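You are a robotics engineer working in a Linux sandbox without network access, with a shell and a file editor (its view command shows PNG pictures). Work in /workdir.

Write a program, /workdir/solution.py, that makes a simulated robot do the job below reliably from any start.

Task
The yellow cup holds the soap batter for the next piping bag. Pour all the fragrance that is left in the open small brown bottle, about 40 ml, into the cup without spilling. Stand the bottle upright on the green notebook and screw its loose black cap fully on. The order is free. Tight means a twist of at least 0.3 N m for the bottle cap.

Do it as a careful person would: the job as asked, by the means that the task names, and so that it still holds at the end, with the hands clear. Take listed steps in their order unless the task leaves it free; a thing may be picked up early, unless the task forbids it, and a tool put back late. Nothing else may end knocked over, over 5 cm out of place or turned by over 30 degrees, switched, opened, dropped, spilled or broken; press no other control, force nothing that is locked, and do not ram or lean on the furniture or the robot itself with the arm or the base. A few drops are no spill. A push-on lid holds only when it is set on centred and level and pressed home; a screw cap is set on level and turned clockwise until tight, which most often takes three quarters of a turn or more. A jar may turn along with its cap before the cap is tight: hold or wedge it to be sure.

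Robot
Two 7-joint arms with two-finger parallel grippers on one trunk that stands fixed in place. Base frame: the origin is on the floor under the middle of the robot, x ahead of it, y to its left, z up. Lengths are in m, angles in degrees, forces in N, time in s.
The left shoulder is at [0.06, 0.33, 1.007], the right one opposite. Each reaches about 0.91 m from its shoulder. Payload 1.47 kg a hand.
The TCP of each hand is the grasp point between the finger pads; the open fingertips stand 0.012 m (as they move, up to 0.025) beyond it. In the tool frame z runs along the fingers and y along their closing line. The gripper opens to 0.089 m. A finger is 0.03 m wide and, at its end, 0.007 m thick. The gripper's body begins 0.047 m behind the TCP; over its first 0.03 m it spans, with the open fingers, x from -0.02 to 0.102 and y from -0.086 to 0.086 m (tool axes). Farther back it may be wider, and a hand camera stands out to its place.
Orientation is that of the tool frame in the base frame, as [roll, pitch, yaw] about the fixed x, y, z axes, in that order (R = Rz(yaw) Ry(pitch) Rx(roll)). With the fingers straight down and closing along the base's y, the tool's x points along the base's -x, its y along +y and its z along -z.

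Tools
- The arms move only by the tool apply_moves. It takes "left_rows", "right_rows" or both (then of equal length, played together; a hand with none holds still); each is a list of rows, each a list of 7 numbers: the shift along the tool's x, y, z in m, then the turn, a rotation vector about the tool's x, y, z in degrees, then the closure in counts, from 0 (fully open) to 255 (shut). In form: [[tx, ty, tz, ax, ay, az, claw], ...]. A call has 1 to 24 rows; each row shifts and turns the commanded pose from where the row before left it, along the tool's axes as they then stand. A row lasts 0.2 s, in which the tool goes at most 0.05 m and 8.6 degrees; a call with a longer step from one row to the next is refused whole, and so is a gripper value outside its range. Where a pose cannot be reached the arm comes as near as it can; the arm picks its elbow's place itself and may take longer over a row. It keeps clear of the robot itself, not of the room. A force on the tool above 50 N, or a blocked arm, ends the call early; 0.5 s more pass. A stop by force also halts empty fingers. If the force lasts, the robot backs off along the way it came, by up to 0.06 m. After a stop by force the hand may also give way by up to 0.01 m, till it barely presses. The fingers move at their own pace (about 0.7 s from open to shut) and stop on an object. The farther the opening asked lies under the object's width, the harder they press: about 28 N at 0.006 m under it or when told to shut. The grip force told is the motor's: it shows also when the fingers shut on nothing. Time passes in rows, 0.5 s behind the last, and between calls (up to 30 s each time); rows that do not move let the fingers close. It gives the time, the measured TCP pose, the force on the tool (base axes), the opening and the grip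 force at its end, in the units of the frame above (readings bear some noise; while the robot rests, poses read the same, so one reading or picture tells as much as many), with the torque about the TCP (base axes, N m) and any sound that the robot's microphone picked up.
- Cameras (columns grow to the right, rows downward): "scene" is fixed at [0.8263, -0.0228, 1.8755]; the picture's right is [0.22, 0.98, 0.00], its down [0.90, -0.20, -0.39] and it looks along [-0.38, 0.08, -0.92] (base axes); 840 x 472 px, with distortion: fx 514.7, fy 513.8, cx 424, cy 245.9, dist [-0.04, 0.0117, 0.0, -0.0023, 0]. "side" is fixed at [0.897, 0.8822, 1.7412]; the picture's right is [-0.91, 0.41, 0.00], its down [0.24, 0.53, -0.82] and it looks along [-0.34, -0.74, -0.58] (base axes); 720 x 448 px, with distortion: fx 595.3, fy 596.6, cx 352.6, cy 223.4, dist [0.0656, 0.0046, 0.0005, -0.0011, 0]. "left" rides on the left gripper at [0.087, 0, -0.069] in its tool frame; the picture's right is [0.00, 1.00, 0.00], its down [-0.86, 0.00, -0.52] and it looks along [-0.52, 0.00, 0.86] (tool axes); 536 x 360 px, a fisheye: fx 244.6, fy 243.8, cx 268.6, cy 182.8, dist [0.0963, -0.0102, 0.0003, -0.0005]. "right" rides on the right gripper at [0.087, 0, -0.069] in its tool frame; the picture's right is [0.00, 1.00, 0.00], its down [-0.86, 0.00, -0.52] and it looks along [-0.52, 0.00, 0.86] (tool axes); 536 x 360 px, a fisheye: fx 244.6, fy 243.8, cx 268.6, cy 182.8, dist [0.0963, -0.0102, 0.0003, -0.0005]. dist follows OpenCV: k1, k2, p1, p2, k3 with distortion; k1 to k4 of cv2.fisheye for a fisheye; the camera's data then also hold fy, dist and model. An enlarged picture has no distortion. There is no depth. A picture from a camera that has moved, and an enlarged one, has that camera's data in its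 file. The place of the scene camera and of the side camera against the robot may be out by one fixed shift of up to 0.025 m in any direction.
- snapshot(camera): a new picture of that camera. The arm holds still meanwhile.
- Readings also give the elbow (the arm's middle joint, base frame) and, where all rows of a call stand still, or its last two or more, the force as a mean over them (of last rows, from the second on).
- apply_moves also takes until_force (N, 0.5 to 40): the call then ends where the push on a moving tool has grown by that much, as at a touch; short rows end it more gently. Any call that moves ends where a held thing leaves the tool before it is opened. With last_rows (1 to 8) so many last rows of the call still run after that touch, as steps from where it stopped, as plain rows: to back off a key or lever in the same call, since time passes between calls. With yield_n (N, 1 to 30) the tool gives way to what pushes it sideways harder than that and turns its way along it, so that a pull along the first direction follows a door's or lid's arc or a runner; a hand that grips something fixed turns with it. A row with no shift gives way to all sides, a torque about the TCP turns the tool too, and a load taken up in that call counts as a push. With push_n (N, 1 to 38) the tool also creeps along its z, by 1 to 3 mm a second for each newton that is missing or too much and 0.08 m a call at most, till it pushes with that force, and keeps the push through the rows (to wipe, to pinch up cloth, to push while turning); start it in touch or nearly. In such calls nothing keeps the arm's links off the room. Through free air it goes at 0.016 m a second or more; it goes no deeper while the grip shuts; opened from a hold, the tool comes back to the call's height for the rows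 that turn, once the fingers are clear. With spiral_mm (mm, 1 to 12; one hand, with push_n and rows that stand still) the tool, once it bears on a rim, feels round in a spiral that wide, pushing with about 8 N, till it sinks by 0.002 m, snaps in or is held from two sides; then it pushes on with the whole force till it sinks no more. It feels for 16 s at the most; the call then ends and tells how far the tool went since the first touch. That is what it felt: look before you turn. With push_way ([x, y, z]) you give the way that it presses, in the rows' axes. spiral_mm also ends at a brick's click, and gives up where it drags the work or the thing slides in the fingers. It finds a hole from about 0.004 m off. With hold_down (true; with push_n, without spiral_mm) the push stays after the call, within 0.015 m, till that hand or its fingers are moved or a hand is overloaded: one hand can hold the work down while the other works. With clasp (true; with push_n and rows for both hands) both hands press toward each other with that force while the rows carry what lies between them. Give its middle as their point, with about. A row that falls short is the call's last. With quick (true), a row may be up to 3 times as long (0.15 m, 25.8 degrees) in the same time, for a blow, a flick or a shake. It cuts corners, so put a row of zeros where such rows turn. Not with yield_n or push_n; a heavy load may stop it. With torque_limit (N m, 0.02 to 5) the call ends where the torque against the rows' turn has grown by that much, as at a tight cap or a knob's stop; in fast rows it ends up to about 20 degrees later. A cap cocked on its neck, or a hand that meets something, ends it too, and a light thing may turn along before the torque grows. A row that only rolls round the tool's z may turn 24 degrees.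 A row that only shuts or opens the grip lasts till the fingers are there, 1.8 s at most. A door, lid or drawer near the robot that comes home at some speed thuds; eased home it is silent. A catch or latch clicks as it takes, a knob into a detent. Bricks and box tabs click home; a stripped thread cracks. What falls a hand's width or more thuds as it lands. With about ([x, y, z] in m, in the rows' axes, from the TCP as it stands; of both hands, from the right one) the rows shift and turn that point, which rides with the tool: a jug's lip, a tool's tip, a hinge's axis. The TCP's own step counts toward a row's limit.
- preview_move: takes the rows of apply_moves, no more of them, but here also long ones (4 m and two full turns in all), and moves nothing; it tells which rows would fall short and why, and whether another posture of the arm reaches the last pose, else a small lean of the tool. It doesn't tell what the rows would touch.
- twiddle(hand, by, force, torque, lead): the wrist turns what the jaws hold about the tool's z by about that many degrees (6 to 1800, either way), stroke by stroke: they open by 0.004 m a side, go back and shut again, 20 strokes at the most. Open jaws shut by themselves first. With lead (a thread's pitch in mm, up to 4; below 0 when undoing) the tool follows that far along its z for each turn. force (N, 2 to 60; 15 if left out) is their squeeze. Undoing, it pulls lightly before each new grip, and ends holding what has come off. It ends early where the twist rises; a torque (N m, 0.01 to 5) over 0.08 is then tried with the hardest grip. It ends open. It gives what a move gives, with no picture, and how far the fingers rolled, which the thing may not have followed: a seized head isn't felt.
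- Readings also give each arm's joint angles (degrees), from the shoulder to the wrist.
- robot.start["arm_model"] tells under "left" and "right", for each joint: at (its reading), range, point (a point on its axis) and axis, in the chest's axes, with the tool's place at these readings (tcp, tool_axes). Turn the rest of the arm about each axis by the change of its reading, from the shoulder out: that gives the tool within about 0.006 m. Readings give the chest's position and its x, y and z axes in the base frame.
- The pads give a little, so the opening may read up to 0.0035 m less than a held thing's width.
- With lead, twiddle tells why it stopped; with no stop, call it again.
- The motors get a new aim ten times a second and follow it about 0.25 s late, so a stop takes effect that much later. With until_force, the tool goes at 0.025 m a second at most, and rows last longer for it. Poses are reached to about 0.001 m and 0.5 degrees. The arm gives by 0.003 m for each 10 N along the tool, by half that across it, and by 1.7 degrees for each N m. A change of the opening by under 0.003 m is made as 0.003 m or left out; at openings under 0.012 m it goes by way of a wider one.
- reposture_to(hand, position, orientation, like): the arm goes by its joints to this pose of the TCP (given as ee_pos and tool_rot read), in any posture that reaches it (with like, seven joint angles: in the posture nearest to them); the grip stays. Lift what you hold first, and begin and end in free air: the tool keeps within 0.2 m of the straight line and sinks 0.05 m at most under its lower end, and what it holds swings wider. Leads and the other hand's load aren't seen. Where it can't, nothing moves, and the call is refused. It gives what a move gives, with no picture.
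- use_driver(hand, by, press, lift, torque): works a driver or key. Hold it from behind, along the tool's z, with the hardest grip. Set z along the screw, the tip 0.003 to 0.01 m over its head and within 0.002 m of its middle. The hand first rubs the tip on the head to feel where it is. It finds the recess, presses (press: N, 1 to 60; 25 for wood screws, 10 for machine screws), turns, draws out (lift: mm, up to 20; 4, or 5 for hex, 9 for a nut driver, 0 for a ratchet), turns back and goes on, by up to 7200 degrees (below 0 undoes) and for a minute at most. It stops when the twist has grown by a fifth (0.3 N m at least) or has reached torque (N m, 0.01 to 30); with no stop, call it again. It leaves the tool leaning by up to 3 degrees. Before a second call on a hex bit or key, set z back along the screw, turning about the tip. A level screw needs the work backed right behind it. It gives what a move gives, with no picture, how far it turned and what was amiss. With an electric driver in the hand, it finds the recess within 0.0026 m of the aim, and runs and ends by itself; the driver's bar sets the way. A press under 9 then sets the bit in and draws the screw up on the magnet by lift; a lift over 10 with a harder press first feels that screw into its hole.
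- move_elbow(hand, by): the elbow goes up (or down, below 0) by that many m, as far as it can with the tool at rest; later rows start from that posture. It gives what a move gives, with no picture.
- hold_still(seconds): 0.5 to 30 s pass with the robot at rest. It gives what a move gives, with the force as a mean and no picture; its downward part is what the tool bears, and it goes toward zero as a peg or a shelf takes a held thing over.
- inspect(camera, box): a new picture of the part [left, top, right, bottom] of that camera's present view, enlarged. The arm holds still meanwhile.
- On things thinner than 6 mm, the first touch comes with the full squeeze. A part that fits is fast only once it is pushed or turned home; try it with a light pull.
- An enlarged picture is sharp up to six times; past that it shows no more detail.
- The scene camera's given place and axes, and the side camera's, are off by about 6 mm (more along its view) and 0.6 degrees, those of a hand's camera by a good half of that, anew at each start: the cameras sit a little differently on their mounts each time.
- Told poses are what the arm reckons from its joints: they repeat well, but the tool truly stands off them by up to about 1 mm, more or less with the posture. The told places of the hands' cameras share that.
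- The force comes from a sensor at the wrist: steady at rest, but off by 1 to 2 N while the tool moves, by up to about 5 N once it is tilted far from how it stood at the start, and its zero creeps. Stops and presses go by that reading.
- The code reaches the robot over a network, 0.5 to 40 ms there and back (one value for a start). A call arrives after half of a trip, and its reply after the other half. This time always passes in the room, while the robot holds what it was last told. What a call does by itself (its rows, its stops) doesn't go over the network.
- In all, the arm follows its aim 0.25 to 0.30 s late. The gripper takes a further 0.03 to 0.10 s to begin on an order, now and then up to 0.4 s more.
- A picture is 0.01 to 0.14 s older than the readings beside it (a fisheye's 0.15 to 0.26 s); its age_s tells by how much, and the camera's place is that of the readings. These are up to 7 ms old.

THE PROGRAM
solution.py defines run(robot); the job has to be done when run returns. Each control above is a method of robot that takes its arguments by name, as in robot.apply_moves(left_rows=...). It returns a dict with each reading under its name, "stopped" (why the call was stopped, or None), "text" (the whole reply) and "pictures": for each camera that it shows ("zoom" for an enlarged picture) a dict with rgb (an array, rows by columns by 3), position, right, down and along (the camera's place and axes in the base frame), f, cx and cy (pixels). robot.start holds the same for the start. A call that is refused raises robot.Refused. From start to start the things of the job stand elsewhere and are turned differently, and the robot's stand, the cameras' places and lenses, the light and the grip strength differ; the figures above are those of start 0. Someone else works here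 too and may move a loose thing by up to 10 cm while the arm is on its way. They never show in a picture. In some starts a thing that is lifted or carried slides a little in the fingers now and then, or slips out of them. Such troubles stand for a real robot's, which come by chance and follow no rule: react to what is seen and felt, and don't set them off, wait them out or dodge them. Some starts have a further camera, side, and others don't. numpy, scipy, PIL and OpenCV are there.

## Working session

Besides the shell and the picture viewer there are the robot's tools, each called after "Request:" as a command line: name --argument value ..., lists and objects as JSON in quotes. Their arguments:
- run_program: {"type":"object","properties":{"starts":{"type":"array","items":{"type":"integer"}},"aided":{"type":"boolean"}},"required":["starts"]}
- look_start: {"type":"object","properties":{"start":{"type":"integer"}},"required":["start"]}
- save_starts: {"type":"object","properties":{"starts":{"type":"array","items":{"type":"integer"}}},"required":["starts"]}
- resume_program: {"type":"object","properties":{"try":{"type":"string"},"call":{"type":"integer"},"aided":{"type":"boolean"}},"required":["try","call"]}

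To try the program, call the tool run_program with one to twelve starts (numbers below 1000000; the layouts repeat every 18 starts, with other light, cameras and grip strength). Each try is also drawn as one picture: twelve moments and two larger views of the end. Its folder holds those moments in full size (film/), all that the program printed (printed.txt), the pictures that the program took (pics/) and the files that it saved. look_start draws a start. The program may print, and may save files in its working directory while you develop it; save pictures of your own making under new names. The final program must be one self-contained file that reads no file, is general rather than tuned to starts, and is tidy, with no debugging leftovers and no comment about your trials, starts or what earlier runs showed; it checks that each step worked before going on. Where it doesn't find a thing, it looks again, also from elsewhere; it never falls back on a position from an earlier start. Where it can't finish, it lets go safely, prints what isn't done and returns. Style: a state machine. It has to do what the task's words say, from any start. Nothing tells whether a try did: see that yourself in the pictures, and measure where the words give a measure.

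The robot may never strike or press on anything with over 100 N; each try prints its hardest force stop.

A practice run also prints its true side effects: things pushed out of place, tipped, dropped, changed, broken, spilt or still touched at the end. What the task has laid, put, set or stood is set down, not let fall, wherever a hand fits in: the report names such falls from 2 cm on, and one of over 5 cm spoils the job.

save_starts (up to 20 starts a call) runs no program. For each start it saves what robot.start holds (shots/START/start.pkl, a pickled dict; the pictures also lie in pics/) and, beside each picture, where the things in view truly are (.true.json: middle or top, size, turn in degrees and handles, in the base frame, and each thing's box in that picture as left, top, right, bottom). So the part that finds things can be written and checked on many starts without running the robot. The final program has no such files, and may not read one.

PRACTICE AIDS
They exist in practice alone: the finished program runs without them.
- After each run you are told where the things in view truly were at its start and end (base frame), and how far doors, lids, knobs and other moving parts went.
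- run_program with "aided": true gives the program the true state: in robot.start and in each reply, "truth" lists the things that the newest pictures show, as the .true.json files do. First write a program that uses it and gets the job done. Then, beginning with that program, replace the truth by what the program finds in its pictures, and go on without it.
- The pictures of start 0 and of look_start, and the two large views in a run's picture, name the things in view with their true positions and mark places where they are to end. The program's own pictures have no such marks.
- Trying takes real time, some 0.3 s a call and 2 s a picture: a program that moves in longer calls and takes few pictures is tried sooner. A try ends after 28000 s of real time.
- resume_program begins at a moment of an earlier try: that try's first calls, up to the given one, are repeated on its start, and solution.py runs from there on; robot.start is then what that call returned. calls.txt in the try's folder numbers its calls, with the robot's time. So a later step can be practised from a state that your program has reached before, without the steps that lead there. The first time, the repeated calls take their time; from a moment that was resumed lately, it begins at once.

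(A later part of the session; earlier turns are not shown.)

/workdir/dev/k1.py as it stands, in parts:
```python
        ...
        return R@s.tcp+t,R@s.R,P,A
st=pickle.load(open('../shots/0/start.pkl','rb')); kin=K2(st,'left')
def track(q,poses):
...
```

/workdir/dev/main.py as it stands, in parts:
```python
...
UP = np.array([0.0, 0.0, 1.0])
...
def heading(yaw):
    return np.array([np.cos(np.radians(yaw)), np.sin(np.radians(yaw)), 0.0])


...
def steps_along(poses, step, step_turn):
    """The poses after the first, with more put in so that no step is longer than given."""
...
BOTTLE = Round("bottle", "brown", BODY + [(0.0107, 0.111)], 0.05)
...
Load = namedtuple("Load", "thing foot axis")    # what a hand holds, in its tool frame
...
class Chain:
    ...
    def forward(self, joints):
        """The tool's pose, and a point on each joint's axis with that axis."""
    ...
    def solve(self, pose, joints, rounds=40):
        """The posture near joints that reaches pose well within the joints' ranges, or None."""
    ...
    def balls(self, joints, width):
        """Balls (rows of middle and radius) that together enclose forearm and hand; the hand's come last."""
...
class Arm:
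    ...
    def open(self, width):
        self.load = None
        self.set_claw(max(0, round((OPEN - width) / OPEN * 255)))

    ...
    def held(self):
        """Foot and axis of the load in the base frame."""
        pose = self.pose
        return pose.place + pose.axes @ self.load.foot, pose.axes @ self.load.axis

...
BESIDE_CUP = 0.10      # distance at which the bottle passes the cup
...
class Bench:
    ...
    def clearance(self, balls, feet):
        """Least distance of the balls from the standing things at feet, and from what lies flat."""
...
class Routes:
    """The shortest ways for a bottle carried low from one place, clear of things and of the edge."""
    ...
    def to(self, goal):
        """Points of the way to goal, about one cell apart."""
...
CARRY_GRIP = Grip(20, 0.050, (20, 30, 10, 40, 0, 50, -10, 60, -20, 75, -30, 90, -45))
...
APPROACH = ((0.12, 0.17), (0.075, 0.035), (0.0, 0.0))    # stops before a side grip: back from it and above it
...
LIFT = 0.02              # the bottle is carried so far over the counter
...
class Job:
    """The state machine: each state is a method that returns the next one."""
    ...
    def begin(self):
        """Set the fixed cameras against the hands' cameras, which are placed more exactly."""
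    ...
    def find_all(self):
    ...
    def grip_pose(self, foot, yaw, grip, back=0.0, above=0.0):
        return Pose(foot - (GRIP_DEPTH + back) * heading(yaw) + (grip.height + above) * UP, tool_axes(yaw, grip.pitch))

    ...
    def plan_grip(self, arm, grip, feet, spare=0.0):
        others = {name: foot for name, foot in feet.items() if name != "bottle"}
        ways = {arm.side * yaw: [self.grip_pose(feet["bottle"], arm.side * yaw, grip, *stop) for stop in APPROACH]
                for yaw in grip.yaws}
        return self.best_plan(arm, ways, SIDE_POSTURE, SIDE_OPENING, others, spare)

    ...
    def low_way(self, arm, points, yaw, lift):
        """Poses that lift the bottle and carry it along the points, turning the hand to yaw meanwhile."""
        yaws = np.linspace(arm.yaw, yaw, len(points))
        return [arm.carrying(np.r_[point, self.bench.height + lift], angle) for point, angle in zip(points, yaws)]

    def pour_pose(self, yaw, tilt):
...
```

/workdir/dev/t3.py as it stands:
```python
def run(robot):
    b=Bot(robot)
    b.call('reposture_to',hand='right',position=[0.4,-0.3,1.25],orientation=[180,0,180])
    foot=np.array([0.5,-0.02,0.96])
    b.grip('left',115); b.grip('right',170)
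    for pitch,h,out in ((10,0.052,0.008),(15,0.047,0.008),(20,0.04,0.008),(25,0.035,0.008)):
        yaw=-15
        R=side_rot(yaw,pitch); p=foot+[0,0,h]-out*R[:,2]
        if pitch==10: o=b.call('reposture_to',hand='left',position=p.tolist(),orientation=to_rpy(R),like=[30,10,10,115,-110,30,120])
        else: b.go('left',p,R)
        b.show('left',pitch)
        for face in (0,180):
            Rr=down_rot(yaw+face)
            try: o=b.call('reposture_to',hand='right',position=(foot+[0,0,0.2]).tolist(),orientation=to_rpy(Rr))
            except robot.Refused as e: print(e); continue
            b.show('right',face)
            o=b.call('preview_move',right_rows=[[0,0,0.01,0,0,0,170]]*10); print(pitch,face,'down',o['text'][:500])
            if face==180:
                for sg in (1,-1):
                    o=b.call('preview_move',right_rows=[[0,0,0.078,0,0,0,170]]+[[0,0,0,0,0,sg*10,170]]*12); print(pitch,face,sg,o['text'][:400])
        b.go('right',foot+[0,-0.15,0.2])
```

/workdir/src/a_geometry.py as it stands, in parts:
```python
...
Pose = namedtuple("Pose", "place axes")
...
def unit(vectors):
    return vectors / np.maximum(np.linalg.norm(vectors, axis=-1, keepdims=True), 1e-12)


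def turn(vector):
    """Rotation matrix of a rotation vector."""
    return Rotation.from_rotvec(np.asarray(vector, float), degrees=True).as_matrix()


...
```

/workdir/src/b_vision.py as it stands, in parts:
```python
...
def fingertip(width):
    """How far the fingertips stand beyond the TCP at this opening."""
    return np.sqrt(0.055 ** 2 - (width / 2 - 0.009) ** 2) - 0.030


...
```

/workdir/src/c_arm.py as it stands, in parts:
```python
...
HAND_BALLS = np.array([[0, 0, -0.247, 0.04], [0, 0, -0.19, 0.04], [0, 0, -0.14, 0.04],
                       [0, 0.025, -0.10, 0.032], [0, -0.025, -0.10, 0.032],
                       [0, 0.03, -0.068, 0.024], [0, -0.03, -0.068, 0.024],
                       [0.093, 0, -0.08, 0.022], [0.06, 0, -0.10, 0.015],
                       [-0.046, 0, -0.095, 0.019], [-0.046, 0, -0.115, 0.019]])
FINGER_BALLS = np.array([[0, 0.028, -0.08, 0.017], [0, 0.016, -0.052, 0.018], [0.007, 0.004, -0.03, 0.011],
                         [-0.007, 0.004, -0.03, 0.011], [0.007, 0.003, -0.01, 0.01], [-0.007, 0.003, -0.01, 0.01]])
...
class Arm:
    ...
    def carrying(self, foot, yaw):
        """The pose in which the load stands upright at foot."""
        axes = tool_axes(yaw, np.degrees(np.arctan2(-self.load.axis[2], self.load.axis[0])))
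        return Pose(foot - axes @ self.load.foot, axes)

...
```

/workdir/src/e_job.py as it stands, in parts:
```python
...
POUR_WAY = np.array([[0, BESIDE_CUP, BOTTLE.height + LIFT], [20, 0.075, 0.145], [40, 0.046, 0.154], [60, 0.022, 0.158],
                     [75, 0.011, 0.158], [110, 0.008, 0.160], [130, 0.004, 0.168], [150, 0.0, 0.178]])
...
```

```bash
cd /workdir; cat src/e_job.py; cat dev/build.sh dev/tail.py dev/p1.py
```

```text
# ----------------------------------------------------------------------------------------------- the job

Grip = namedtuple("Grip", "pitch height yaws")    # of a side grip; the yaws are the left hand's, best first
CARRY_GRIP = Grip(20, 0.050, (20, 30, 10, 40, 0, 50, -10, 60, -20, 75, -30, 90, -45))
HOLD_GRIP = Grip(15, 0.049, (15, 25, 5, 35, -5, 45, 55))
GRIP_DEPTH = 0.007       # the bottle's axis lies so far beyond the TCP
SIDE_OPENING, CAP_OPENING, TWIST_OPENING = 0.075, 0.05, 0.042
APPROACH = ((0.12, 0.17), (0.075, 0.035), (0.0, 0.0))    # stops before a side grip: back from it and above it
HIGH = 0.22              # the arms swing at this height over the counter, or higher
LIFT = 0.02              # the bottle is carried so far over the counter
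POUR_YAWS = (55, 45, 65, 35, 75, 25, 85, 10, 100)
# The way of the bottle's mouth in pouring: tilt, distance left of the cup's axis, height over its foot.
POUR_WAY = np.array([[0, BESIDE_CUP, BOTTLE.height + LIFT], [20, 0.075, 0.145], [40, 0.046, 0.154], [60, 0.022, 0.158],
                     [75, 0.011, 0.158], [110, 0.008, 0.160], [130, 0.004, 0.168], [150, 0.0, 0.178]])
POUR_STOPS = ((35, 5), (60, 5), (76, 3), (92, 1.5), (106, 1.2), (125, 2), (150, 3))    # tilt, degrees a row
SEATED = 0.102           # height of the cap's rim over the bottle's foot when it rests on the thread
TWIST_HEIGHT = 0.126     # that of the TCP while it turns the cap
STROKE = 35              # the cap is turned from so far before the holding hand's yaw to so far behind it
TIGHT, TIGHT_ENOUGH = 0.43, 0.35    # N m
MOST_SETBACKS = 12


class Job:
    """The state machine: each state is a method that returns the next one."""

    def __init__(self, robot):
        self.link = Link(robot)
        self.left, self.right = Arm(self.link, "left"), Arm(self.link, "right")
        self.bench = Bench()
        self.shifts = {name: np.zeros(3) for name in ("scene", "side") if name in robot.start["pictures"]}
        self.sighted = {}    # where the scene camera last saw each thing
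        self.height_known = False
        self.poured = self.cap_on = self.tight = self.placed = False
        self.turned = 0.0
        self.pour_yaw = self.hold_yaw = self.cap_home = self.cap_axis = None

    def run(self):
        state, setbacks = self.begin, 0
        while state:
            try:
                state = state()
            except Setback as setback:
                print(f"{state.__name__}: {setback}")
                setbacks += 1
                if state == self.give_up:
                    break
                state = self.recover if setbacks < MOST_SETBACKS else self.give_up
        steps = {"pouring the fragrance": self.poured, "screwing the cap tight": self.tight,
                 "standing the bottle on the notebook": self.placed}
        undone = [step for step, done in steps.items() if not done]
        print("Not done: " + "; ".join(undone) + "." if undone else "The job is done.")

    @property
    def bottle(self):
        return CAPPED if self.cap_on else BOTTLE

    # ---- states

    def begin(self):
        """Set the fixed cameras against the hands' cameras, which are placed more exactly."""
        pictures = self.link.robot.start["pictures"]
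        hand_views = [arm.look(pictures.get(arm.hand)) for arm in (self.left, self.right)]
        near = [(thing, self.find(thing, view)) for view in hand_views for thing in (BOTTLE, CUP, CAP)]
        for camera in self.shifts:
            view = View(pictures[camera], 0.0)
            far = {thing: self.find(thing, view) for thing in (BOTTLE, CUP, CAP)}
            errors = [foot - far[thing] for thing, foot in near
                      if foot is not None and far[thing] is not None and apart(foot, far[thing]) < 0.06]
            if errors:
                self.shifts[camera] = np.median(errors, axis=0)
        return self.recover

    def recover(self):
        """Put down whatever is held and take the arms out of the way."""
        self.clear_away(self.right)
        self.clear_away(self.left)
        return self.survey

    def give_up(self):
        self.recover()

    def survey(self):
        """Find the things, and choose what is to be done next."""
        self.find_all()
        foot = self.bench.feet["bottle"]
        self.placed = self.tight and apart(foot, self.bench.notebook.middle) < 0.035
        if self.placed:
            return None
        if self.tight and self.plan_grip(self.right, CARRY_GRIP, self.bench.feet):
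            return self.take_capped_bottle
        if self.poured and not self.tight and self.suits_capping(foot):
            return self.hold_bottle if self.cap_on else self.take_cap
        return self.take_bottle

    def take_bottle(self):
        self.take_from_side(self.left, CARRY_GRIP)
        return self.carry_to_middle if self.poured else self.carry_to_cup

    def carry_to_cup(self):
        """Bring the bottle round the near side of the cup to its left, from where it is tilted."""
        arm, cup = self.left, self.bench.feet["cup"]
        routes = Routes(self.bench, arm.held()[0], 35, avoid_notebook=True)
        goals = {yaw: cup + BESIDE_CUP * heading(yaw + 90) for yaw in POUR_YAWS}
        for yaw in sorted(goals, key=lambda yaw: min(routes.room[cell_of(goals[yaw])], 0.03), reverse=True):
            way = self.low_way(arm, routes.to(goals[yaw]), yaw, LIFT)
            tilting = [self.pour_pose(yaw, tilt) for tilt in np.arange(10, POUR_WAY[-1, 0] + 1, 10)]
            if self.margin(arm, way + tilting, arm.joints, arm.width, self.bench.feet) > 0:
                self.pour_yaw = yaw
                return self.pour if self.carry(arm, way, CARRY_GRIP) else self.carry_to_cup
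        raise Setback("no way to the cup is clear")

    def pour(self):
        """Tilt the bottle over the cup until it has run dry, minding both at each stop."""
        arm, tilt = self.left, 0
        full = arm.mean("contact_force", 6)[2]
        try:
            for goal, pace in POUR_STOPS:
                way = [self.pour_pose(self.pour_yaw, angle) for angle in np.linspace(tilt, goal, 5)]
                arm.move(*way, step=0.012, step_turn=pace)
                tilt = goal
                view = arm.look()
                self.check_grip(arm, view)
                find = CUP.near(view, self.bench.feet["cup"], 0.008)
                if find and find.seen > 0.6:
                    self.bench.feet["cup"] = find.foot
                elif 55 < tilt < 80:
                    raise Setback("the cup is not under the bottle's mouth")
            arm.rest(4)
        finally:
            if arm.has_hold():
                self.right_bottle()
        self.check_grip(arm, arm.look())
        lighter = arm.mean("contact_force", 6)[2] - full
        print("lighter", lighter)
        self.poured = True
        return self.carry_to_middle

    def carry_to_middle(self):
        """Stand the bottle on the nearest bare place where both hands can work on it."""
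        arm = self.left
        routes = Routes(self.bench, arm.held()[0], 35, avoid_notebook=True)
        reach = np.linalg.norm(CELLS - self.right.chain.points[0, :2], axis=2)
        fit = (routes.room > 0.06) & (reach < 0.61)
        tried = []
        for cell in CELLS[fit][np.argsort(routes.total[fit])]:
            goal = self.bench.standing(cell)
            if len(tried) < 30 and all(apart(goal, other) > 0.018 for other in tried):
                tried.append(goal)
                if self.suits_capping(goal, spare=0.008):
                    way = self.low_way(arm, routes.to(goal), max(self.hold_yaw, 25), LIFT)
                    if self.margin(arm, way, arm.joints, SIDE_OPENING, self.bench.feet) > 0:
                        if not self.carry(arm, way, CARRY_GRIP):
                            return self.carry_to_middle
                        self.set_down(arm)
                        return self.recover
        raise Setback("no bare place suits both hands")

    def take_cap(self):
        """Pick the cap up from above and bring it to just behind the bottle's mouth."""
        arm, feet = self.right, self.bench.feet
        yaw, joints = self.plan_cap_grip(feet)
        arm.open(OPEN)
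        arm.swing(self.over_cap(feet["cap"], yaw, HIGH), joints)
        for height in (0.12, 0.055):
            arm.move(self.over_cap(feet["cap"], yaw, height))
            self.confirm(CAP, arm.look())
            self.check_unmoved()
        arm.open(CAP_OPENING)
        foot, tip = feet["cap"], fingertip(CAP_OPENING)
        arm.move_exactly(self.over_cap(foot, yaw, tip + 0.006))
        if not arm.feel_down(0.014) or abs(arm.pose.place[2] - tip - foot[2]) > 0.006:
            raise Setback("the fingertips did not meet the counter beside the cap")
        arm.move(shifted(arm.aim, 0.0035 * UP))
        self.confirm(CAP, arm.look())
        arm.grasp(CAP, feet["cap"])
        self.cap_home = feet.pop("cap")
        waiting = self.cap_waiting_place()
        arm.move(arm.carrying(np.r_[self.cap_home[:2], waiting[2]], yaw), arm.carrying(waiting, self.hold_yaw), step=0.015)
        return self.hold_bottle

    def hold_bottle(self):
        self.take_from_side(self.left, HOLD_GRIP._replace(yaws=(self.hold_yaw,)))
        return self.screw_cap if self.cap_on else self.seat_cap

    def seat_cap(self):
        """Set the cap level on the neck, as the holding hand's camera sees both, and feel it home."""
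        arm = self.right
        for _ in range(3):
            arm.move(arm.carrying(self.cap_waiting_place(), self.hold_yaw), step=0.01)
            view = self.look_at_neck()
            self.check_grip(self.left, view)
            self.check_grip(arm, view, exact=True)
            if arm.load.foot[2] - CAP.height > fingertip(arm.width) - 0.004 or abs(arm.load.foot[0]) > 0.011:
                raise Setback("the cap has slid to the very edge of the pads")
            foot = self.left.held()[0]
            arm.move(arm.carrying(foot + (BOTTLE.height + 0.012) * UP, self.hold_yaw), step=0.01)
            arm.move_exactly(arm.carrying(foot + (BOTTLE.height + 0.005) * UP, self.hold_yaw))
            if arm.feel_down(0.022) and arm.held()[0][2] - foot[2] > SEATED + 0.003:
                self.link.call("apply_moves", right_rows=[[0, 0, 0, 0, 0, 0, 255]] * 5, push_n=8, spiral_mm=5)
                arm.aim = arm.pose
            if not arm.has_hold():
                raise Setback("the cap has left the fingers")
            if abs(arm.held()[0][2] - foot[2] - SEATED) < 0.004:
                pose = arm.pose
                self.cap_axis = pose.place + pose.axes @ (arm.load.foot * [1, 0, 1])
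                self.cap_on, self.turned = True, 0.0
                arm.open(TWIST_OPENING)
                return self.screw_cap
            arm.move(shifted(arm.aim, 0.02 * UP), step=0.01)
        raise Setback("the cap does not go down over the neck")

    def screw_cap(self):
        """Turn the cap clockwise, stroke by stroke, until the wrist feels it tight."""
        arm, foot = self.right, self.left.held()[0]
        if arm.pose.axes[2, 2] > -0.99:
            self.cap_axis, above = foot, self.over_cap(foot, self.hold_yaw, HIGH)
            arm.open(TWIST_OPENING)
            arm.swing(above, self.posture(arm, above, DOWN_POSTURE))
        place = np.r_[self.cap_axis[:2], foot[2] + TWIST_HEIGHT]
        for _ in range(14):
            arm.move(Pose(place, tool_axes(self.hold_yaw + STROKE, 90)), step=0.015, step_turn=8)
            arm.grasp(CAP, place - (TWIST_HEIGHT - SEATED) * UP)
            arm.load = None
            twist = self.twist_cap(place)
            arm.open(TWIST_OPENING)
            if twist >= TIGHT_ENOUGH:
                self.tight = True
                return self.recover
        raise Setback("the cap turns without getting tight")

    def take_capped_bottle(self):
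        self.take_from_side(self.right, CARRY_GRIP)
        return self.carry_to_notebook

    def carry_to_notebook(self):
        arm, goal = self.right, self.bench.notebook.middle
        points = Routes(self.bench, arm.held()[0], -35, avoid_notebook=False).to(goal)
        for yaw in (-40, -55, -25, -70, -10, -85, 5):
            way = self.low_way(arm, points, yaw, LIFT + 0.008)
            if self.margin(arm, way, arm.joints, SIDE_OPENING, self.bench.feet) > 0:
                if not self.carry(arm, way, CARRY_GRIP):
                    return self.carry_to_notebook
                self.set_down(arm)
                return self.recover
        raise Setback("no way to the notebook is clear")

    # ---- looking

    def fixed_view(self, camera):
        """The view of the scene or side camera, with what the arms cover marked."""
        view = View(self.link.picture(camera), self.shifts[camera])
        for arm in (self.left, self.right):
            view.hide_balls(arm.chain.balls(arm.joints, arm.width) + [0, 0, 0, 0.008])
        return view

    def views(self):
        """One view of the counter after another, for as long as something is missing."""
        for camera in self.shifts:
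            yield camera, self.fixed_view(camera)
        for arm, across in ((self.left, 0.25), (self.right, 0.25), (self.left, 0.0), (self.right, 0.0)):
            pose = Pose(np.array([0.52, arm.side * across, self.bench.height + HIGH + 0.03]), tool_axes(arm.side * 35, 40))
            arm.swing(pose, self.posture(arm, pose, SIDE_POSTURE))
            view = arm.look()
            self.park(arm)
            yield arm.hand, view

    def find(self, thing, view, expected=None):
        """The foot of the thing in a view, tried first where it is expected; None if it does not show."""
        find = thing.near(view, expected) if expected is not None else None
        find = find or thing.search(view, self.bench.height, within_work)
        if find and abs(find.foot[2] - self.bench.ground(find.foot)) > 0.005:
            find = thing.near(view, self.bench.standing(find.foot)) or find
        return find.foot if find else None

    def find_all(self):
        bench, wanted = self.bench, [self.bottle, CUP] + ([] if self.cap_on else [CAP])
        bench.feet, bench.notebook, self.sighted, overview = {}, None, {}, None
        for camera, view in self.views():
            overview = overview or view
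            bench.notebook = bench.notebook or find_notebook(view, bench.height)
            for thing in wanted:
                foot = None if thing.name in bench.feet else self.find(thing, view)
                if foot is not None:
                    bench.feet[thing.name] = self.sighted[thing.name] = foot
            missing = [thing.name for thing in wanted if thing.name not in bench.feet]
            missing += [] if bench.notebook else ["notebook"]
            if not missing:
                bench.chart(overview)
                return
        raise Setback("nowhere to be seen: " + ", ".join(missing))

    def moved_things(self):
        """Names of the standing things that the scene camera now shows elsewhere; their places are updated."""
< truncated lines 294-350 >
...ind.axis if find.axis @ axis < np.cos(np.radians(3)) else axis
            top = find.foot + find.axis * thing.height
            arm.load = Load(thing, pose.axes.T @ (top - axis * thing.height - pose.place), pose.axes.T @ axis)

    # ---- planning

    def posture(self, arm, pose, like):
        joints = arm.chain.solve(pose, like)
        if joints is None:
            raise Setback(f"a pose is out of the {arm.hand} arm's reach")
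        return joints

    def margin(self, arm, poses, joints, width, feet):
        """By how much the arm, starting from joints, keeps the distances it should on a way; below 0 if not."""
        least = 1.0
        for pose in [poses[0]] + steps_along(poses, 0.03, 10):
            before, joints = joints, arm.chain.solve(pose, joints, 12)
            if joints is None or np.abs(joints - before).max() > 30:
                return -1.0
            tall, flat = self.bench.clearance(arm.chain.balls(joints, width), feet)
            least = min(least, tall - 0.008, 3 * flat)
        return least

    def grip_pose(self, foot, yaw, grip, back=0.0, above=0.0):
        return Pose(foot - (GRIP_DEPTH + back) * heading(yaw) + (grip.height + above) * UP, tool_axes(yaw, grip.pitch))

    def over_cap(self, foot, yaw, height):
        return Pose(foot + height * UP, tool_axes(yaw, 90))

    def best_plan(self, arm, ways, like, width, feet, spare):
        """Of the ways by yaw, the first that is well clear, else the clearest: its yaw and first posture."""
        best, most = None, spare
        for yaw, way in ways.items():
            joints = arm.chain.solve(way[0], like)
            margin = -1.0 if joints is None else self.margin(arm, way, joints, width, feet)
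            if margin > most:
                best, most = (yaw, joints), margin
            if most > spare + 0.01:
                break
        return best

    def plan_grip(self, arm, grip, feet, spare=0.0):
        others = {name: foot for name, foot in feet.items() if name != "bottle"}
        ways = {arm.side * yaw: [self.grip_pose(feet["bottle"], arm.side * yaw, grip, *stop) for stop in APPROACH]
                for yaw in grip.yaws}
        return self.best_plan(arm, ways, SIDE_POSTURE, SIDE_OPENING, others, spare)

    def plan_cap_grip(self, feet, spare=0.0):
        others = {name: foot for name, foot in feet.items() if name != "cap"}
        ways = {yaw: [self.over_cap(feet["cap"], yaw, height) for height in (HIGH, 0.035)]
                for yaw in self.hold_yaw + np.array([0, 25, -25, 50, -50, 75, -75, 100, -100, 130])}
        return self.best_plan(self.right, ways, DOWN_POSTURE, OPEN, others, spare)

    def suits_capping(self, foot, spare=0.0):
        """Whether the bottle can be held and capped at foot; notes the holding hand's yaw for it."""
        feet = self.bench.feet | {"bottle": foot}
        plan = self.plan_grip(self.left, HOLD_GRIP, {name: feet[name] for name in ("bottle", "cup")}, spare)
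        if plan is None:
            return False
        self.hold_yaw = plan[0]
        waiting = self.over_cap(foot + (0.035 + spare) * heading(plan[0]), plan[0], 0.17)
        return (self.right.chain.solve(waiting, DOWN_POSTURE) is not None
                and (self.cap_on or self.plan_cap_grip(feet, spare) is not None))

    def cap_waiting_place(self):
        return self.bench.feet["bottle"] + 0.03 * heading(self.hold_yaw) + (BOTTLE.height + 0.015) * UP

    def low_way(self, arm, points, yaw, lift):
        """Poses that lift the bottle and carry it along the points, turning the hand to yaw meanwhile."""
        yaws = np.linspace(arm.yaw, yaw, len(points))
        return [arm.carrying(np.r_[point, self.bench.height + lift], angle) for point, angle in zip(points, yaws)]

    def pour_pose(self, yaw, tilt):
        arm, cup = self.left, self.bench.feet["cup"]
        aside, height = (np.interp(tilt, POUR_WAY[:, 0], POUR_WAY[:, i]) for i in (1, 2))
        axes = turn(tilt * heading(yaw)) @ arm.carrying(cup, yaw).axes
        mouth = cup + aside * heading(yaw + 90) + height * UP
        pose = Pose(mouth - axes @ (arm.load.foot + BOTTLE.height * arm.load.axis), axes)
        balls = np.c_[pose.place + HAND_BALLS[:, :3] @ axes.T, HAND_BALLS[:, 3]]
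        rise = 0.0
        while self.bench.clearance(balls + [0, 0, rise, 0], {"cup": cup})[0] < 0.012 and rise < 0.04:
            rise += 0.002
        return shifted(pose, rise * UP)

    # ---- handling

    def take_from_side(self, arm, grip):
        """Close in on the standing bottle, looking at each stop, and grasp its body."""
        bench, views = self.bench, []
        feet = {name: foot for name, foot in bench.feet.items()}
        plan = self.plan_grip(arm, grip, feet)
        if plan is None:
            raise Setback(f"the {arm.hand} hand has no clear way to the bottle")
        yaw, joints = plan
        arm.open(OPEN)
        arm.swing(self.grip_pose(bench.feet["bottle"], yaw, grip, *APPROACH[0]), joints)
        for stop in APPROACH:
            if views:
                arm.open(SIDE_OPENING)
                arm.move(self.grip_pose(bench.feet["bottle"], yaw, grip, *stop), step=0.015)
            views.append(self.look_at_neck() if self.right.load else arm.look())
            self.confirm(self.bottle, views[-1])
            cup = CUP.near(views[-1], bench.feet["cup"])
            if cup and cup.seen > 0.8:
                bench.feet["cup"] = cup.foot
            if stop != APPROACH[-1]:
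                self.check_unmoved()
            if len(views) == 2 and not self.height_known:
                self.measure_height(views)
        self.close_on_bottle(arm, yaw, grip)

    def close_on_bottle(self, arm, yaw, grip):
        foot = self.bench.feet["bottle"]
        arm.move_exactly(self.grip_pose(foot, yaw, grip))
        arm.grasp(self.bottle, foot)
        if grip is CARRY_GRIP:
            del self.bench.feet["bottle"]

    def carry(self, arm, way, grip):
        """Follow a low way in short legs; False if the bottle slid or a thing moved, so that it needs a new plan."""
        for leg in np.array_split(np.arange(len(way)), 1 + len(way) // 9):
            arm.move(*[way[i] for i in leg], step=0.014)
            self.check_grip(arm, arm.look())
            ideal = self.grip_pose(np.zeros(3), 0, grip)
            if np.linalg.norm(arm.load.foot + ideal.axes.T @ ideal.place) > 0.007:
                self.set_down(arm)
                self.confirm(self.bottle, arm.look())
                self.close_on_bottle(arm, arm.yaw, grip)
                return False
            if self.moved_things():
                return False
        return True

    def right_bottle(self):
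        """Bring the tilted bottle back the way it came, till it hangs upright beside the cup."""
        arm = self.left
        tilts = np.linspace(min(lean(arm.held()[1]), POUR_WAY[-1, 0]), 0, 16)
        arm.move(*[self.pour_pose(self.pour_yaw, tilt) for tilt in tilts], step=0.014, step_turn=6)

    def set_down(self, arm):
        """Lower the load until it is felt to stand, and open the fingers."""
        thing, foot = arm.load.thing, arm.held()[0]
        ground = self.bench.standing(foot)
        arm.move(arm.carrying(np.r_[foot[:2], min(foot[2], ground[2] + 0.015)], arm.yaw), step=0.01)
        if not arm.feel_down(0.045):
            raise Setback(f"the {thing.name} meets no ground")
        self.bench.feet[thing.name] = self.sighted[thing.name] = self.bench.standing(arm.held()[0])
        arm.open(CAP_OPENING if thing is CAP else SIDE_OPENING)

    def twist_cap(self, place):
        """One clockwise stroke; returns the twist (N m) that the cap then bears."""
        arm, end = self.right, self.hold_yaw - STROKE
        start, idle = arm.yaw, arm.mean("moment", 2)[2]
        arm.play([Pose(place, tool_axes(end, 90))], 0.01, 4, torque_limit=0.12)
        twist = arm.mean("moment", 2)[2] - idle
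        print("stroke", start - arm.yaw, twist, arm.reading("contact_force"), arm.reading("moment"))
        while 0.05 < twist < TIGHT - 0.02 and arm.yaw > end - 8:
            arm.play([Pose(place, tool_axes(arm.yaw - np.clip((TIGHT - twist) / 0.03, 1.5, 5), 90))], 0.01, 2)
            twist = arm.mean("moment", 2)[2] - idle
            print("  step", start - arm.yaw, twist)
        self.turned += start - arm.yaw
        return twist

    def clear_away(self, arm):
        """Let go of the load where it can stand, draw the hand back and up, and park the arm."""
        if arm.has_hold() and arm.load.thing is CAP:
            above = np.r_[self.cap_home[:2], arm.held()[0][2]]
            arm.move(arm.carrying(above, arm.yaw), step=0.015)
        if arm.has_hold():
            self.set_down(arm)
        pose, top = arm.aim, self.bench.height + HIGH
        level = pose.axes[2, 2] > -0.9
        if pose.place[2] < top - 0.01:
            arm.open(max(arm.width, SIDE_OPENING if level else TWIST_OPENING))
            back = -0.08 * unit(pose.axes[:, 2] * [1, 1, 0]) * level
            arm.move(shifted(pose, back + 0.035 * UP), step=0.015)
            arm.move(shifted(pose, 1.5 * back + (top - pose.place[2]) * UP))
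        self.park(arm)

    def park(self, arm):
        pose = Pose(np.array([0.36, arm.side * 0.5, self.bench.height + 0.3]), tool_axes(arm.side * 60, 30))
        if np.linalg.norm(arm.pose.place - pose.place) > 0.02:
            arm.swing(pose, self.posture(arm, pose, SIDE_POSTURE))
        arm.open(OPEN)


def run(robot):
    Job(robot).run()
#!/bin/bash
cd /workdir/src; cat a_geometry.py b_vision.py c_arm.py d_bench.py e_job.py > ../dev/main.py
if [ "$1" = clean ]; then cp ../dev/main.py ../solution.py; else cat ../dev/main.py ../dev/tail.py > ../solution.py; fi
python -c "import ast;ast.parse(open('/workdir/solution.py').read())"; wc -l ../dev/main.py


# ---- development hooks
import pickle, time, traceback
np.set_printoptions(precision=1, suppress=True, linewidth=170, floatmode="fixed")
_N = {"bottle": "fragrance bottle", "cup": "plastic cup", "cap": "bottle cap", "notebook": "notebook"}
_LOG, _T = [], {}
def _wrap(cls, name, after=None, before=None):
    f = getattr(cls, name)
    def g(self, *a, **k):
        if before: before(self, *a, **k)
        r = f(self, *a, **k)
        if after: after(self, r, *a, **k)
        return r
    g.__name__ = name; setattr(cls, name, g)
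def _call(self, r, name, **k):
    self.n = getattr(self, "n", 0) + 1
    for t in r.get("truth", []): _T[t["name"]] = t
    if name == "snapshot": _LOG.append((self.n, k["camera"], {a: b for a, b in self.readings.items() if a not in ("pictures", "text")}, r))
    if r.get("stopped") and "as was asked" not in r["stopped"]: print("   stop", self.n, r["stopped"][:90])
    if "sound" in r.get("text", "") or "heard" in r.get("text", ""): print("   sound", self.n, [l for l in r["text"].split("\n") if "sound" in l or "heard" in l])
_wrap(Link, "call", _call)
def _err(thing, foot, axis=UP):
    t = _T.get(_N[thing.name]); h = {"bottle": .056, "cup": .059, "cap": .008}[thing.name]
    return "" if t is None else "err %s tilt %s" % ((foot + axis * h - t["centre"]) * 1000, t["tilt"])
for _s in "begin recover survey take_bottle carry_to_cup pour carry_to_middle take_cap hold_bottle seat_cap screw_cap take_capped_bottle carry_to_notebook".split():
    _wrap(Job, _s, before=lambda self, _s=_s: print("#", _s, getattr(self.link, "n", 0), "t", self.link.readings["time_s"]))
_wrap(Job, "confirm", lambda self, r, thing, view: print("  confirm", thing.name, _err(thing, self.bench.feet[thing.name])))
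_wrap(Job, "measure_height", lambda self, r, v: print("  height %.4f" % self.bench.height, self.height_known, self.left.mount * 1000, "%.2f" % self.left.mount_match))
_wrap(Job, "check_grip", lambda self, r, arm, view, **k: print("  grip", arm.hand[0], arm.load.foot * 1000, _err(arm.load.thing, *arm.held()), "cup", _err(CUP, self.bench.feet["cup"])[:22], "w %.4f" % arm.width))
_wrap(Job, "set_down", lambda self, r, arm: print("  down", {n: np.round(f * 1000).astype(int).tolist() for n, f in self.bench.feet.items()}))
_wrap(Job, "twist_cap", lambda self, r, place: print("  turned %.0f" % self.turned, _T.get("bottle cap", {}).get("foot_top_z"), _T.get("bottle cap", {}).get("tilt")))
_wrap(Arm, "feel_down", lambda self, r, d: print("  feel", r, "z %.4f" % self.pose.place[2], "foot %.4f" % self.held()[0][2] if self.load else ""))
def run(robot):
    t = time.process_time()
    try: Job(robot).run()
    except Exception: traceback.print_exc()
    print("cpu %.0f" % (time.process_time() - t))
    pickle.dump(_LOG, open("log.pkl", "wb"))
# offline planning check
from main import *
import pickle,json,glob,time,sys
np.set_printoptions(precision=3,suppress=True)
class R:
    Refused=KeyError
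    def __init__(s,st): s.start=st
ims=[]
for s in range(18):
    st=pickle.load(open(f'../shots/{s}/start.pkl','rb')); j=Job(R(st)); t0=time.time(); j.begin()
    j.link.picture=lambda c: st['pictures'][c]
    j.find_all(); b=j.bench; out='%d'%s; t1=time.time()
    def put(arm,q):
        p=arm.chain.forward(q)[0]; j.link.readings=dict(j.link.readings); rd=j.link.readings
        rd[arm.hand+'_ee_pos']=p.place; rd[arm.hand+'_tool_rot']=Rotation.from_matrix(p.axes).as_euler('xyz',degrees=True); rd[arm.hand+'_joint angles']=q; arm.aim=p; rd[arm.hand+'_gripper_width']=0.047
    def follow(arm,way):
        q=arm.joints
        for p in steps_along([arm.aim]+way,0.02,7): q=arm.chain.solve(p,q)
        put(arm,q)
    def take(arm):
        yaw,q=j.plan_grip(arm,CARRY_GRIP,b.feet); put(arm,q); f=b.feet.pop('bottle'); follow(arm,[j.grip_pose(f,yaw,CARRY_GRIP,*x) for x in APPROACH])
        p=arm.pose; arm.load=Load(BOTTLE,p.axes.T@(f-p.place),p.axes.T@UP); return yaw
    im=cv2.resize(np.dstack([np.where(b.bare,230,90).astype(np.uint8)]*3),None,fx=4,fy=4,interpolation=0)
    px=lambda p:tuple(np.int32((np.array(p[:2])-CELLS[0,0])/CELL*4+2)[::-1].tolist())
    for n,r in(('cup',15),('cap',6),('bottle',10)): cv2.circle(im,px(b.feet[n]),r,(0,150,255),-1)
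    def carry(arm,way,g):
        follow(arm,way); cv2.polylines(im,[np.int32([px(w.place+w.axes@arm.load.foot) for w in way])],False,(255,0,0) if arm is j.left else (0,0,255),1); global out; out+=' [yaw %.0f len %.2f]'%(arm.yaw,sum(apart(a.place,c.place) for a,c in zip(way,way[1:]))); return True
    j.carry=carry
    def down(arm): b.feet['bottle']=b.standing(arm.held()[0])
    j.set_down=down
    try:
        out+=' grip %d'%take(j.left); j.carry_to_cup(); j.poured=True; j.carry_to_middle(); out+=' hold %d at %s capyaw %s'%(j.hold_yaw,b.feet['bottle'][:2],j.plan_cap_grip(b.feet)[0]); cv2.circle(im,px(b.feet['bottle']),10,(255,0,0),1)
        b.feet.pop('cap'); out+=' rgrip %d'%take(j.right); j.carry_to_notebook()
    except (Setback,TypeError) as e: out+=' FAIL '+str(e)
    print(out,'%.1f %.1fs'%(t1-t0,time.time()-t1)); cv2.putText(im,str(s),(5,20),0,0.7,(0,0,255),2); ims.append(im)
ims+=[ims[0]*0]*2
cv2.imwrite('../m0.png',np.vstack([np.hstack(ims[i:i+4]) for i in range(0,20,4)]))
```

```bash
cd /workdir; sed -n 288,356p src/e_job.py
```

```text
                bench.chart(overview)
                return
        raise Setback("nowhere to be seen: " + ", ".join(missing))

    def moved_things(self):
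        """Names of the standing things that the scene camera now shows elsewhere; their places are updated."""
        bench, view, moved = self.bench, self.fixed_view("scene"), []
        for thing in (self.bottle, CUP, CAP):
            if thing.name in bench.feet:
                before = self.sighted[thing.name]
                foot = self.find(thing, view, before)
                if foot is None and view.shows(thing.outline(before, UP, view.eye)[0]).all():
                    raise Setback(f"the {thing.name} is gone from its place")
                if foot is not None and apart(foot, before) > 0.015:
                    bench.feet[thing.name] = self.sighted[thing.name] = foot
                    moved.append(thing.name)
        notebook = find_notebook(view, bench.height)
        if notebook and apart(notebook.middle, bench.notebook.middle) > 0.02:
            bench.notebook = notebook
            moved.append("notebook")
        return moved

    def check_unmoved(self):
        moved = self.moved_things()
        if moved:
            raise Setback("no longer where it was: " + ", ".join(moved))

    def confirm(self, thing, view):
        """Take a standing thing's exact place from a hand camera's view."""
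        expected = self.bench.feet[thing.name]
        foot = self.find(thing, view, expected)
        if foot is None or apart(foot, expected) > 0.025:
            raise Setback(f"the {thing.name} is not where it was seen")
        self.bench.feet[thing.name] = foot

    def measure_height(self, views):
        """The counter's height, from the bottle as seen from several places."""
        bench = self.bench
        before = bench.feet["bottle"]
        find = self.bottle.fit(views, before, UP, 0.03 * np.eye(6)[:3], 0.006)
        if find.match > 0.8:
            rise = (find.foot[2] - before[2]) * UP
            bench.feet = {name: foot + rise for name, foot in bench.feet.items()} | {"bottle": find.foot}
            bench.height, self.height_known = bench.height + rise[2], True

    def look_at_neck(self):
        view = self.left.look()
        view.hide_gripper(self.right.pose, self.right.width)
        return view

    def check_grip(self, arm, view, exact=False):
        """Measure how the load lies in the hand now, and tell how far it has slid."""
        if not arm.has_hold():
            raise Setback(f"the {arm.load.thing.name} has slipped out of the {arm.hand} hand")
        thing, pose, (foot, axis) = arm.load.thing, arm.pose, arm.held()
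        sideways = np.cross(pose.axes[:, 1], axis)
        slides = [axis * up + sideways * side for up in (0, -0.008, 0.008, -0.016, -0.024) for side in (0, 0.007, -0.007)]
        find = thing.in_grip(view, pose, foot, axis, slides)
        if find is None:
            raise Setback(f"the {thing.name} does not show between the {arm.hand} fingers")
        slid = np.linalg.norm(find.foot - foot + (find.axis - axis) * thing.height)
        if exact or slid > 0.004:
            axis = find.axis if find.axis @ axis < np.cos(np.radians(3)) else axis
            top = find.foot + find.axis * thing.height
            arm.load = Load(thing, pose.axes.T @ (top - axis * thing.height - pose.place), pose.axes.T @ axis)

    # ---- planning

    def posture(self, arm, pose, like):
```

```bash
cd /workdir/dev; ./build.sh; cat > q1.py <<'E'
from main import *
import pickle
np.set_printoptions(precision=3,suppress=True)
class R:
    Refused=KeyError
    def __init__(s,st): s.start=st
st=pickle.load(open('../shots/0/start.pkl','rb')); j=Job(R(st)); j.begin()
j.link.picture=lambda c: st['pictures'][c]
j.find_all(); b=j.bench
def put(arm,q):
    p=arm.chain.forward(q)[0]; j.link.readings=dict(j.link.readings); rd=j.link.readings
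    rd[arm.hand+'_ee_pos']=p.place; rd[arm.hand+'_tool_rot']=Rotation.from_matrix(p.axes).as_euler('xyz',degrees=True); rd[arm.hand+'_joint angles']=q; arm.aim=p; rd[arm.hand+'_gripper_width']=0.047
def follow(arm,way):
    q=arm.joints
    for p in steps_along([arm.aim]+way,0.02,7): q=arm.chain.solve(p,q)
    put(arm,q)
arm=j.left
yaw,q=j.plan_grip(arm,CARRY_GRIP,b.feet); put(arm,q); f=b.feet.pop('bottle'); follow(arm,[j.grip_pose(f,yaw,CARRY_GRIP,*x) for x in APPROACH])
p=arm.pose; arm.load=Load(BOTTLE,p.axes.T@(f-p.place),p.axes.T@UP)
print(yaw,arm.yaw,arm.load.foot,arm.load.axis,arm.joints, b.feet, f)
routes = Routes(b, arm.held()[0], 35, True); cup=b.feet['cup']
yaw=55
way=j.low_way(arm,routes.to(cup+BESIDE_CUP*heading(yaw+90)),yaw,LIFT)+[j.pour_pose(yaw,t) for t in range(10,151,10)]
q=arm.joints
for p in way:
    q=arm.chain.solve(p,q); print(p.place,q, None if q is None else np.array(b.clearance(arm.chain.balls(q,0.047),b.feet)))
    if q is None: break
print(arm.chain.limits)
E
python q1.py
```

```text
1252 ../dev/main.py
20 19.992801642850846 [-0.044  0.     0.024] [ 0.94  -0.    -0.342] [ 27.545  42.286  10.298  81.472 -96.259  54.3   116.905] {'cup': array([0.659, 0.186, 0.9  ]), 'cap': array([0.546, 0.049, 0.9  ])} [0.761 0.025 0.9  ]
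[0.754 0.023 0.97 ] [ 27.206  40.576  10.768  81.399 -94.919  54.327 114.699] [0.08 0.04]
[0.744 0.022 0.97 ] [ 28.005  39.528  10.943  83.021 -94.215  56.243 115.515] [0.08 0.04]
[0.734 0.024 0.97 ] [ 28.609  38.276  11.074  84.949 -93.587  57.912 116.466] [0.079 0.04 ]
[0.723 0.028 0.97 ] [ 28.988  36.79   11.143  87.219 -93.043  59.313 117.535] [0.076 0.04 ]
[0.713 0.034 0.97 ] [ 29.26   35.228  11.196  89.587 -92.505  60.578 118.616] [0.071 0.04 ]
[0.703 0.039 0.97 ] [ 29.559  33.77   11.283  91.78  -91.892  61.862 119.611] [0.066 0.04 ]
[0.693 0.043 0.97 ] [ 29.955  32.513  11.43   93.662 -91.163  63.252 120.483] [0.063 0.04 ]
[0.684 0.046 0.97 ] [ 30.469  31.484  11.643  95.193 -90.312  64.779 121.234] [0.063 0.04 ]
[0.674 0.047 0.97 ] [ 31.085  30.658  11.912  96.416 -89.361  66.423 121.893] [0.061 0.04 ]
[0.664 0.047 0.97 ] [ 31.737  29.937  12.209  97.477 -88.358  68.108 122.518] [0.06 0.04]
[0.654 0.048 0.97 ] [ 32.325  29.16   12.491  98.612 -87.365  69.706 123.181] [0.059 0.04 ]
[0.644 0.052 0.97 ] [ 32.747  28.159  12.722 100.065 -86.432  71.09  123.943] [0.056 0.04 ]
[0.634 0.058 0.97 ] [ 32.957  26.851  12.886 101.951 -85.572  72.196 124.819] [0.053 0.037]
[0.624 0.067 0.97 ] [ 32.998  25.3    12.998 104.169 -84.761  73.066 125.761] [0.048 0.033]
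[0.614 0.076 0.97 ] [ 32.954  23.638  13.082 106.516 -83.961  73.801 126.708] [0.045 0.031]
[0.604 0.086 0.97 ] [ 32.887  21.959  13.16  108.857 -83.144  74.476 127.624] [0.043 0.03 ]
[0.594 0.096 0.97 ] [ 32.816  20.297  13.237 111.143 -82.304  75.115 128.498] [0.043 0.031]
[0.585 0.106 0.97 ] [ 32.735  18.68   13.302 113.336 -81.453  75.713 129.317] [0.046 0.034]
[0.576 0.116 0.97 ] [ 32.621  17.168  13.331 115.356 -80.624  76.244 130.051] [0.049 0.038]
[0.568 0.126 0.97 ] [ 32.449  15.825  13.295 117.122 -79.862  76.681 130.674] [0.045 0.04 ]
[0.563 0.135 0.97 ] [ 32.209  14.672  13.181 118.616 -79.194  77.02  131.184] [0.042 0.04 ]
[0.558 0.145 0.97 ] [ 31.907  13.684  12.995 119.88  -78.617  77.277 131.6  ] [0.039 0.04 ]
[0.555 0.155 0.97 ] [ 31.564  12.806  12.758 120.994 -78.106  77.476 131.954] [0.036 0.04 ]
[0.552 0.165 0.97 ] [ 31.201  11.974  12.493 122.041 -77.631  77.647 132.276] [0.035 0.04 ]
[0.549 0.175 0.97 ] [ 30.819  11.185  12.203 123.028 -77.189  77.79  132.568] [0.035 0.04 ]
[0.546 0.185 0.97 ] [ 30.394  10.511  11.86  123.862 -76.821  77.882 132.803] [0.035 0.04 ]
[0.546 0.195 0.97 ] [ 29.902  10.03   11.441 124.45  -76.564  77.902 132.955] [0.035 0.04 ]
[0.547 0.205 0.97 ] [ 29.328   9.806  10.93  124.713 -76.443  77.841 133.005] [0.035 0.04 ]
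[0.551 0.214 0.97 ] [ 28.669   9.937  10.321 124.53  -76.468  77.704 132.929] [0.034 0.04 ]
[0.557 0.223 0.97 ] [ 27.963  10.504   9.647 123.792 -76.592  77.553 132.716] [0.031 0.04 ]
[0.565 0.231 0.97 ] [ 27.293  11.468   8.985 122.536 -76.7    77.488 132.394] [0.022 0.04 ]
[0.573 0.238 0.97 ] [ 26.694  12.661   8.377 120.962 -76.724  77.537 132.009] [0.013 0.04 ]
[0.574 0.236 0.978] [ 27.128  14.628   8.701 117.113 -74.159  81.476 120.563] [0.011 0.048]
[0.576 0.235 0.988] [ 27.656  16.757   8.959 113.09  -72.375  85.857 109.396] [0.009 0.058]
[0.58  0.232 0.997] [ 28.325  19.621   9.102 108.482 -71.455  90.486  98.561] [0.006 0.064]
[0.585 0.229 1.007] [ 29.112  22.616   9.114 103.711 -71.318  95.19   87.735] [0.003 0.072]
[0.589 0.226 1.017] [ 29.948  25.466   8.987  99.56  -71.88   99.591  77.255] [0.002 0.073]
[0.594 0.223 1.028] [ 30.868  28.349   8.706  95.407 -73.132 103.724  66.593] [0.001 0.076]
[0.596 0.221 1.037] [ 31.723  30.506   8.329  92.689 -74.814 107.214  56.322] [0.004 0.079]
[0.597 0.221 1.048] [ 32.514  31.94    7.881  91.091 -76.879 110.12   46.133] [0.008 0.084]
[0.597 0.221 1.059] [ 33.216  32.596   7.394  90.705 -79.224 112.4    36.084] [0.013 0.091]
[0.599 0.22  1.07 ] [ 33.885  33.075   6.845  90.649 -81.91  114.091  25.927] [0.02  0.099]
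[0.602 0.217 1.081] [ 34.506  33.357   6.242  90.918 -84.852 115.15   15.695] [0.015 0.104]
[0.607 0.214 1.097] [ 35.113  33.19    5.551  91.063 -88.223 115.565   4.704] [0.013 0.104]
[0.614 0.209 1.116] [ 35.658  32.482   4.806  91.384 -91.818 115.21   -6.712] [0.013 0.109]
[0.622 0.204 1.132] [ 36.096  31.668   4.064  91.9   -95.319 114.086 -17.922] [0.013 0.113]
[0.63  0.197 1.145] [ 36.413  30.855   3.366  92.554 -98.568 112.283 -28.766] [0.012 0.117]
[[-161.  161.]
 [-102.  104.]
 [-161.  161.]
 [  11.  167.]
 [-161.  161.]
 [ -81.  164.]
 [-161.  161.]]
```

```bash
cd /workdir/dev; cat >> q1.py <<'E'
print()
def test(tilt,aside,height):
    cupf=b.feet['cup']; axes = turn(tilt * heading(yaw)) @ arm.carrying(cupf, yaw).axes
    mouth = cupf + aside * heading(yaw + 90) + height * UP
    pose = Pose(mouth - axes @ (arm.load.foot + BOTTLE.height * arm.load.axis), axes)
    finger = FINGER_BALLS + [0, 0.047 / 2, fingertip(0.047), 0]
    hand = np.vstack([HAND_BALLS, finger, finger * [1, -1, 1, 1]])
    balls=np.c_[pose.place + hand[:, :3] @ axes.T, hand[:, 3]]
    g=[b.clearance(balls[i:i+1],{'cup':cupf})[0] for i in range(len(balls))]
    ax=axes@arm.load.axis; ft=pose.place+axes@arm.load.foot
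    u=unit(np.cross(ax,[1,0.1,0])); v=np.cross(ax,u)
    pts=np.array([[*(ft+ax*h+np.interp(h,BOTTLE.profile[:,1],BOTTLE.profile[:,0])*(np.cos(a)*u+np.sin(a)*v)),0] for h in np.linspace(0,.111,30) for a in np.linspace(0,6.28,24)])
    return round(min(g),4),int(np.argmin(g)),round(b.clearance(pts,{'cup':cupf})[0],4)
for t in range(0,151,10):
    a,h=(np.interp(t,POUR_WAY[:,0],POUR_WAY[:,i]) for i in (1,2))
    print(t,round(a,3),round(h,3),test(t,a,h),test(t,a,h+0.005),test(t,a,h+0.01),test(t,a+0.008,h))
E
python q1.py | tail -17; grep -n "pour\|POUR\|lip" t6.py t5.py t4.py t3.py | head -40
```

```text
0 0.1 0.131 (np.float64(0.0133), 12, np.float64(0.0377)) (np.float64(0.0133), 12, np.float64(0.0377)) (np.float64(0.0133), 12, np.float64(0.0377)) (np.float64(0.0203), 12, np.float64(0.0457))
10 0.088 0.138 (np.float64(0.0106), 12, np.float64(0.0323)) (np.float64(0.0106), 12, np.float64(0.0323)) (np.float64(0.0106), 12, np.float64(0.0323)) (np.float64(0.0176), 12, np.float64(0.0403))
20 0.075 0.145 (np.float64(0.0088), 12, np.float64(0.0271)) (np.float64(0.0088), 12, np.float64(0.0271)) (np.float64(0.0088), 12, np.float64(0.0271)) (np.float64(0.0158), 12, np.float64(0.0351))
30 0.06 0.15 (np.float64(0.0059), 12, np.float64(0.019)) (np.float64(0.0059), 12, np.float64(0.0191)) (np.float64(0.0059), 12, np.float64(0.0197)) (np.float64(0.0127), 12, np.float64(0.027))
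40 0.046 0.154 (np.float64(0.0031), 12, np.float64(0.011)) (np.float64(0.0031), 12, np.float64(0.0121)) (np.float64(0.0031), 12, np.float64(0.0136)) (np.float64(0.0099), 12, np.float64(0.0186))
50 0.034 0.156 (np.float64(0.0024), 12, np.float64(0.0062)) (np.float64(0.0024), 12, np.float64(0.0085)) (np.float64(0.0024), 12, np.float64(0.0113)) (np.float64(0.0091), 12, np.float64(0.0137))
60 0.022 0.158 (np.float64(0.0014), 12, np.float64(0.0047)) (np.float64(0.0014), 12, np.float64(0.008)) (np.float64(0.0014), 12, np.float64(0.0124)) (np.float64(0.008), 12, np.float64(0.0107))
70 0.015 0.158 (np.float64(0.0035), 12, np.float64(0.0068)) (np.float64(0.0035), 12, np.float64(0.0112)) (np.float64(0.0035), 12, np.float64(0.016)) (np.float64(0.0103), 12, np.float64(0.0117))
80 0.011 0.158 (np.float64(0.0075), 12, np.float64(0.0125)) (np.float64(0.0075), 12, np.float64(0.0172)) (np.float64(0.0078), 12, np.float64(0.022)) (np.float64(0.0144), 12, np.float64(0.0164))
90 0.01 0.159 (np.float64(0.0134), 12, np.float64(0.0202)) (np.float64(0.0142), 12, np.float64(0.025)) (np.float64(0.0158), 12, np.float64(0.0298)) (np.float64(0.0205), 12, np.float64(0.0232))
100 0.009 0.159 (np.float64(0.0201), 12, np.float64(0.0273)) (np.float64(0.022), 12, np.float64(0.0321)) (np.float64(0.0245), 12, np.float64(0.037)) (np.float64(0.0189), 7, np.float64(0.0295))
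110 0.008 0.16 (np.float64(0.0151), 7, np.float64(0.0329)) (np.float64(0.0186), 7, np.float64(0.0379)) (np.float64(0.0225), 7, np.float64(0.0429)) (np.float64(0.0117), 7, np.float64(0.0329))
120 0.006 0.164 (np.float64(0.0113), 7, np.float64(0.0378)) (np.float64(0.0146), 7, np.float64(0.0428)) (np.float64(0.0182), 7, np.float64(0.0478)) (np.float64(0.0077), 7, np.float64(0.0378))
130 0.004 0.168 (np.float64(0.0074), 7, np.float64(0.0428)) (np.float64(0.0106), 7, np.float64(0.0478)) (np.float64(0.0141), 7, np.float64(0.0528)) (np.float64(0.004), 7, np.float64(0.0428))
140 0.002 0.173 (np.float64(0.0044), 7, np.float64(0.0491)) (np.float64(0.0075), 7, np.float64(0.0541)) (np.float64(0.0111), 7, np.float64(0.0591)) (np.float64(0.0012), 7, np.float64(0.0491))
150 0.0 0.178 (np.float64(0.0018), 7, np.float64(0.0557)) (np.float64(0.0052), 7, np.float64(0.0607)) (np.float64(0.009), 7, np.float64(0.0657)) (np.float64(-0.0007), 7, np.float64(0.0557))
t4.py:17:        lip0=np.array([0,-0.011,0.112])-(p0-B)
t4.py:19:            T=Z@rotvec([t,0,0]); lip=C+0.010*l-0.005*a+[0,0,dz]
t4.py:20:            return lip-T@lip0,T@R0
```

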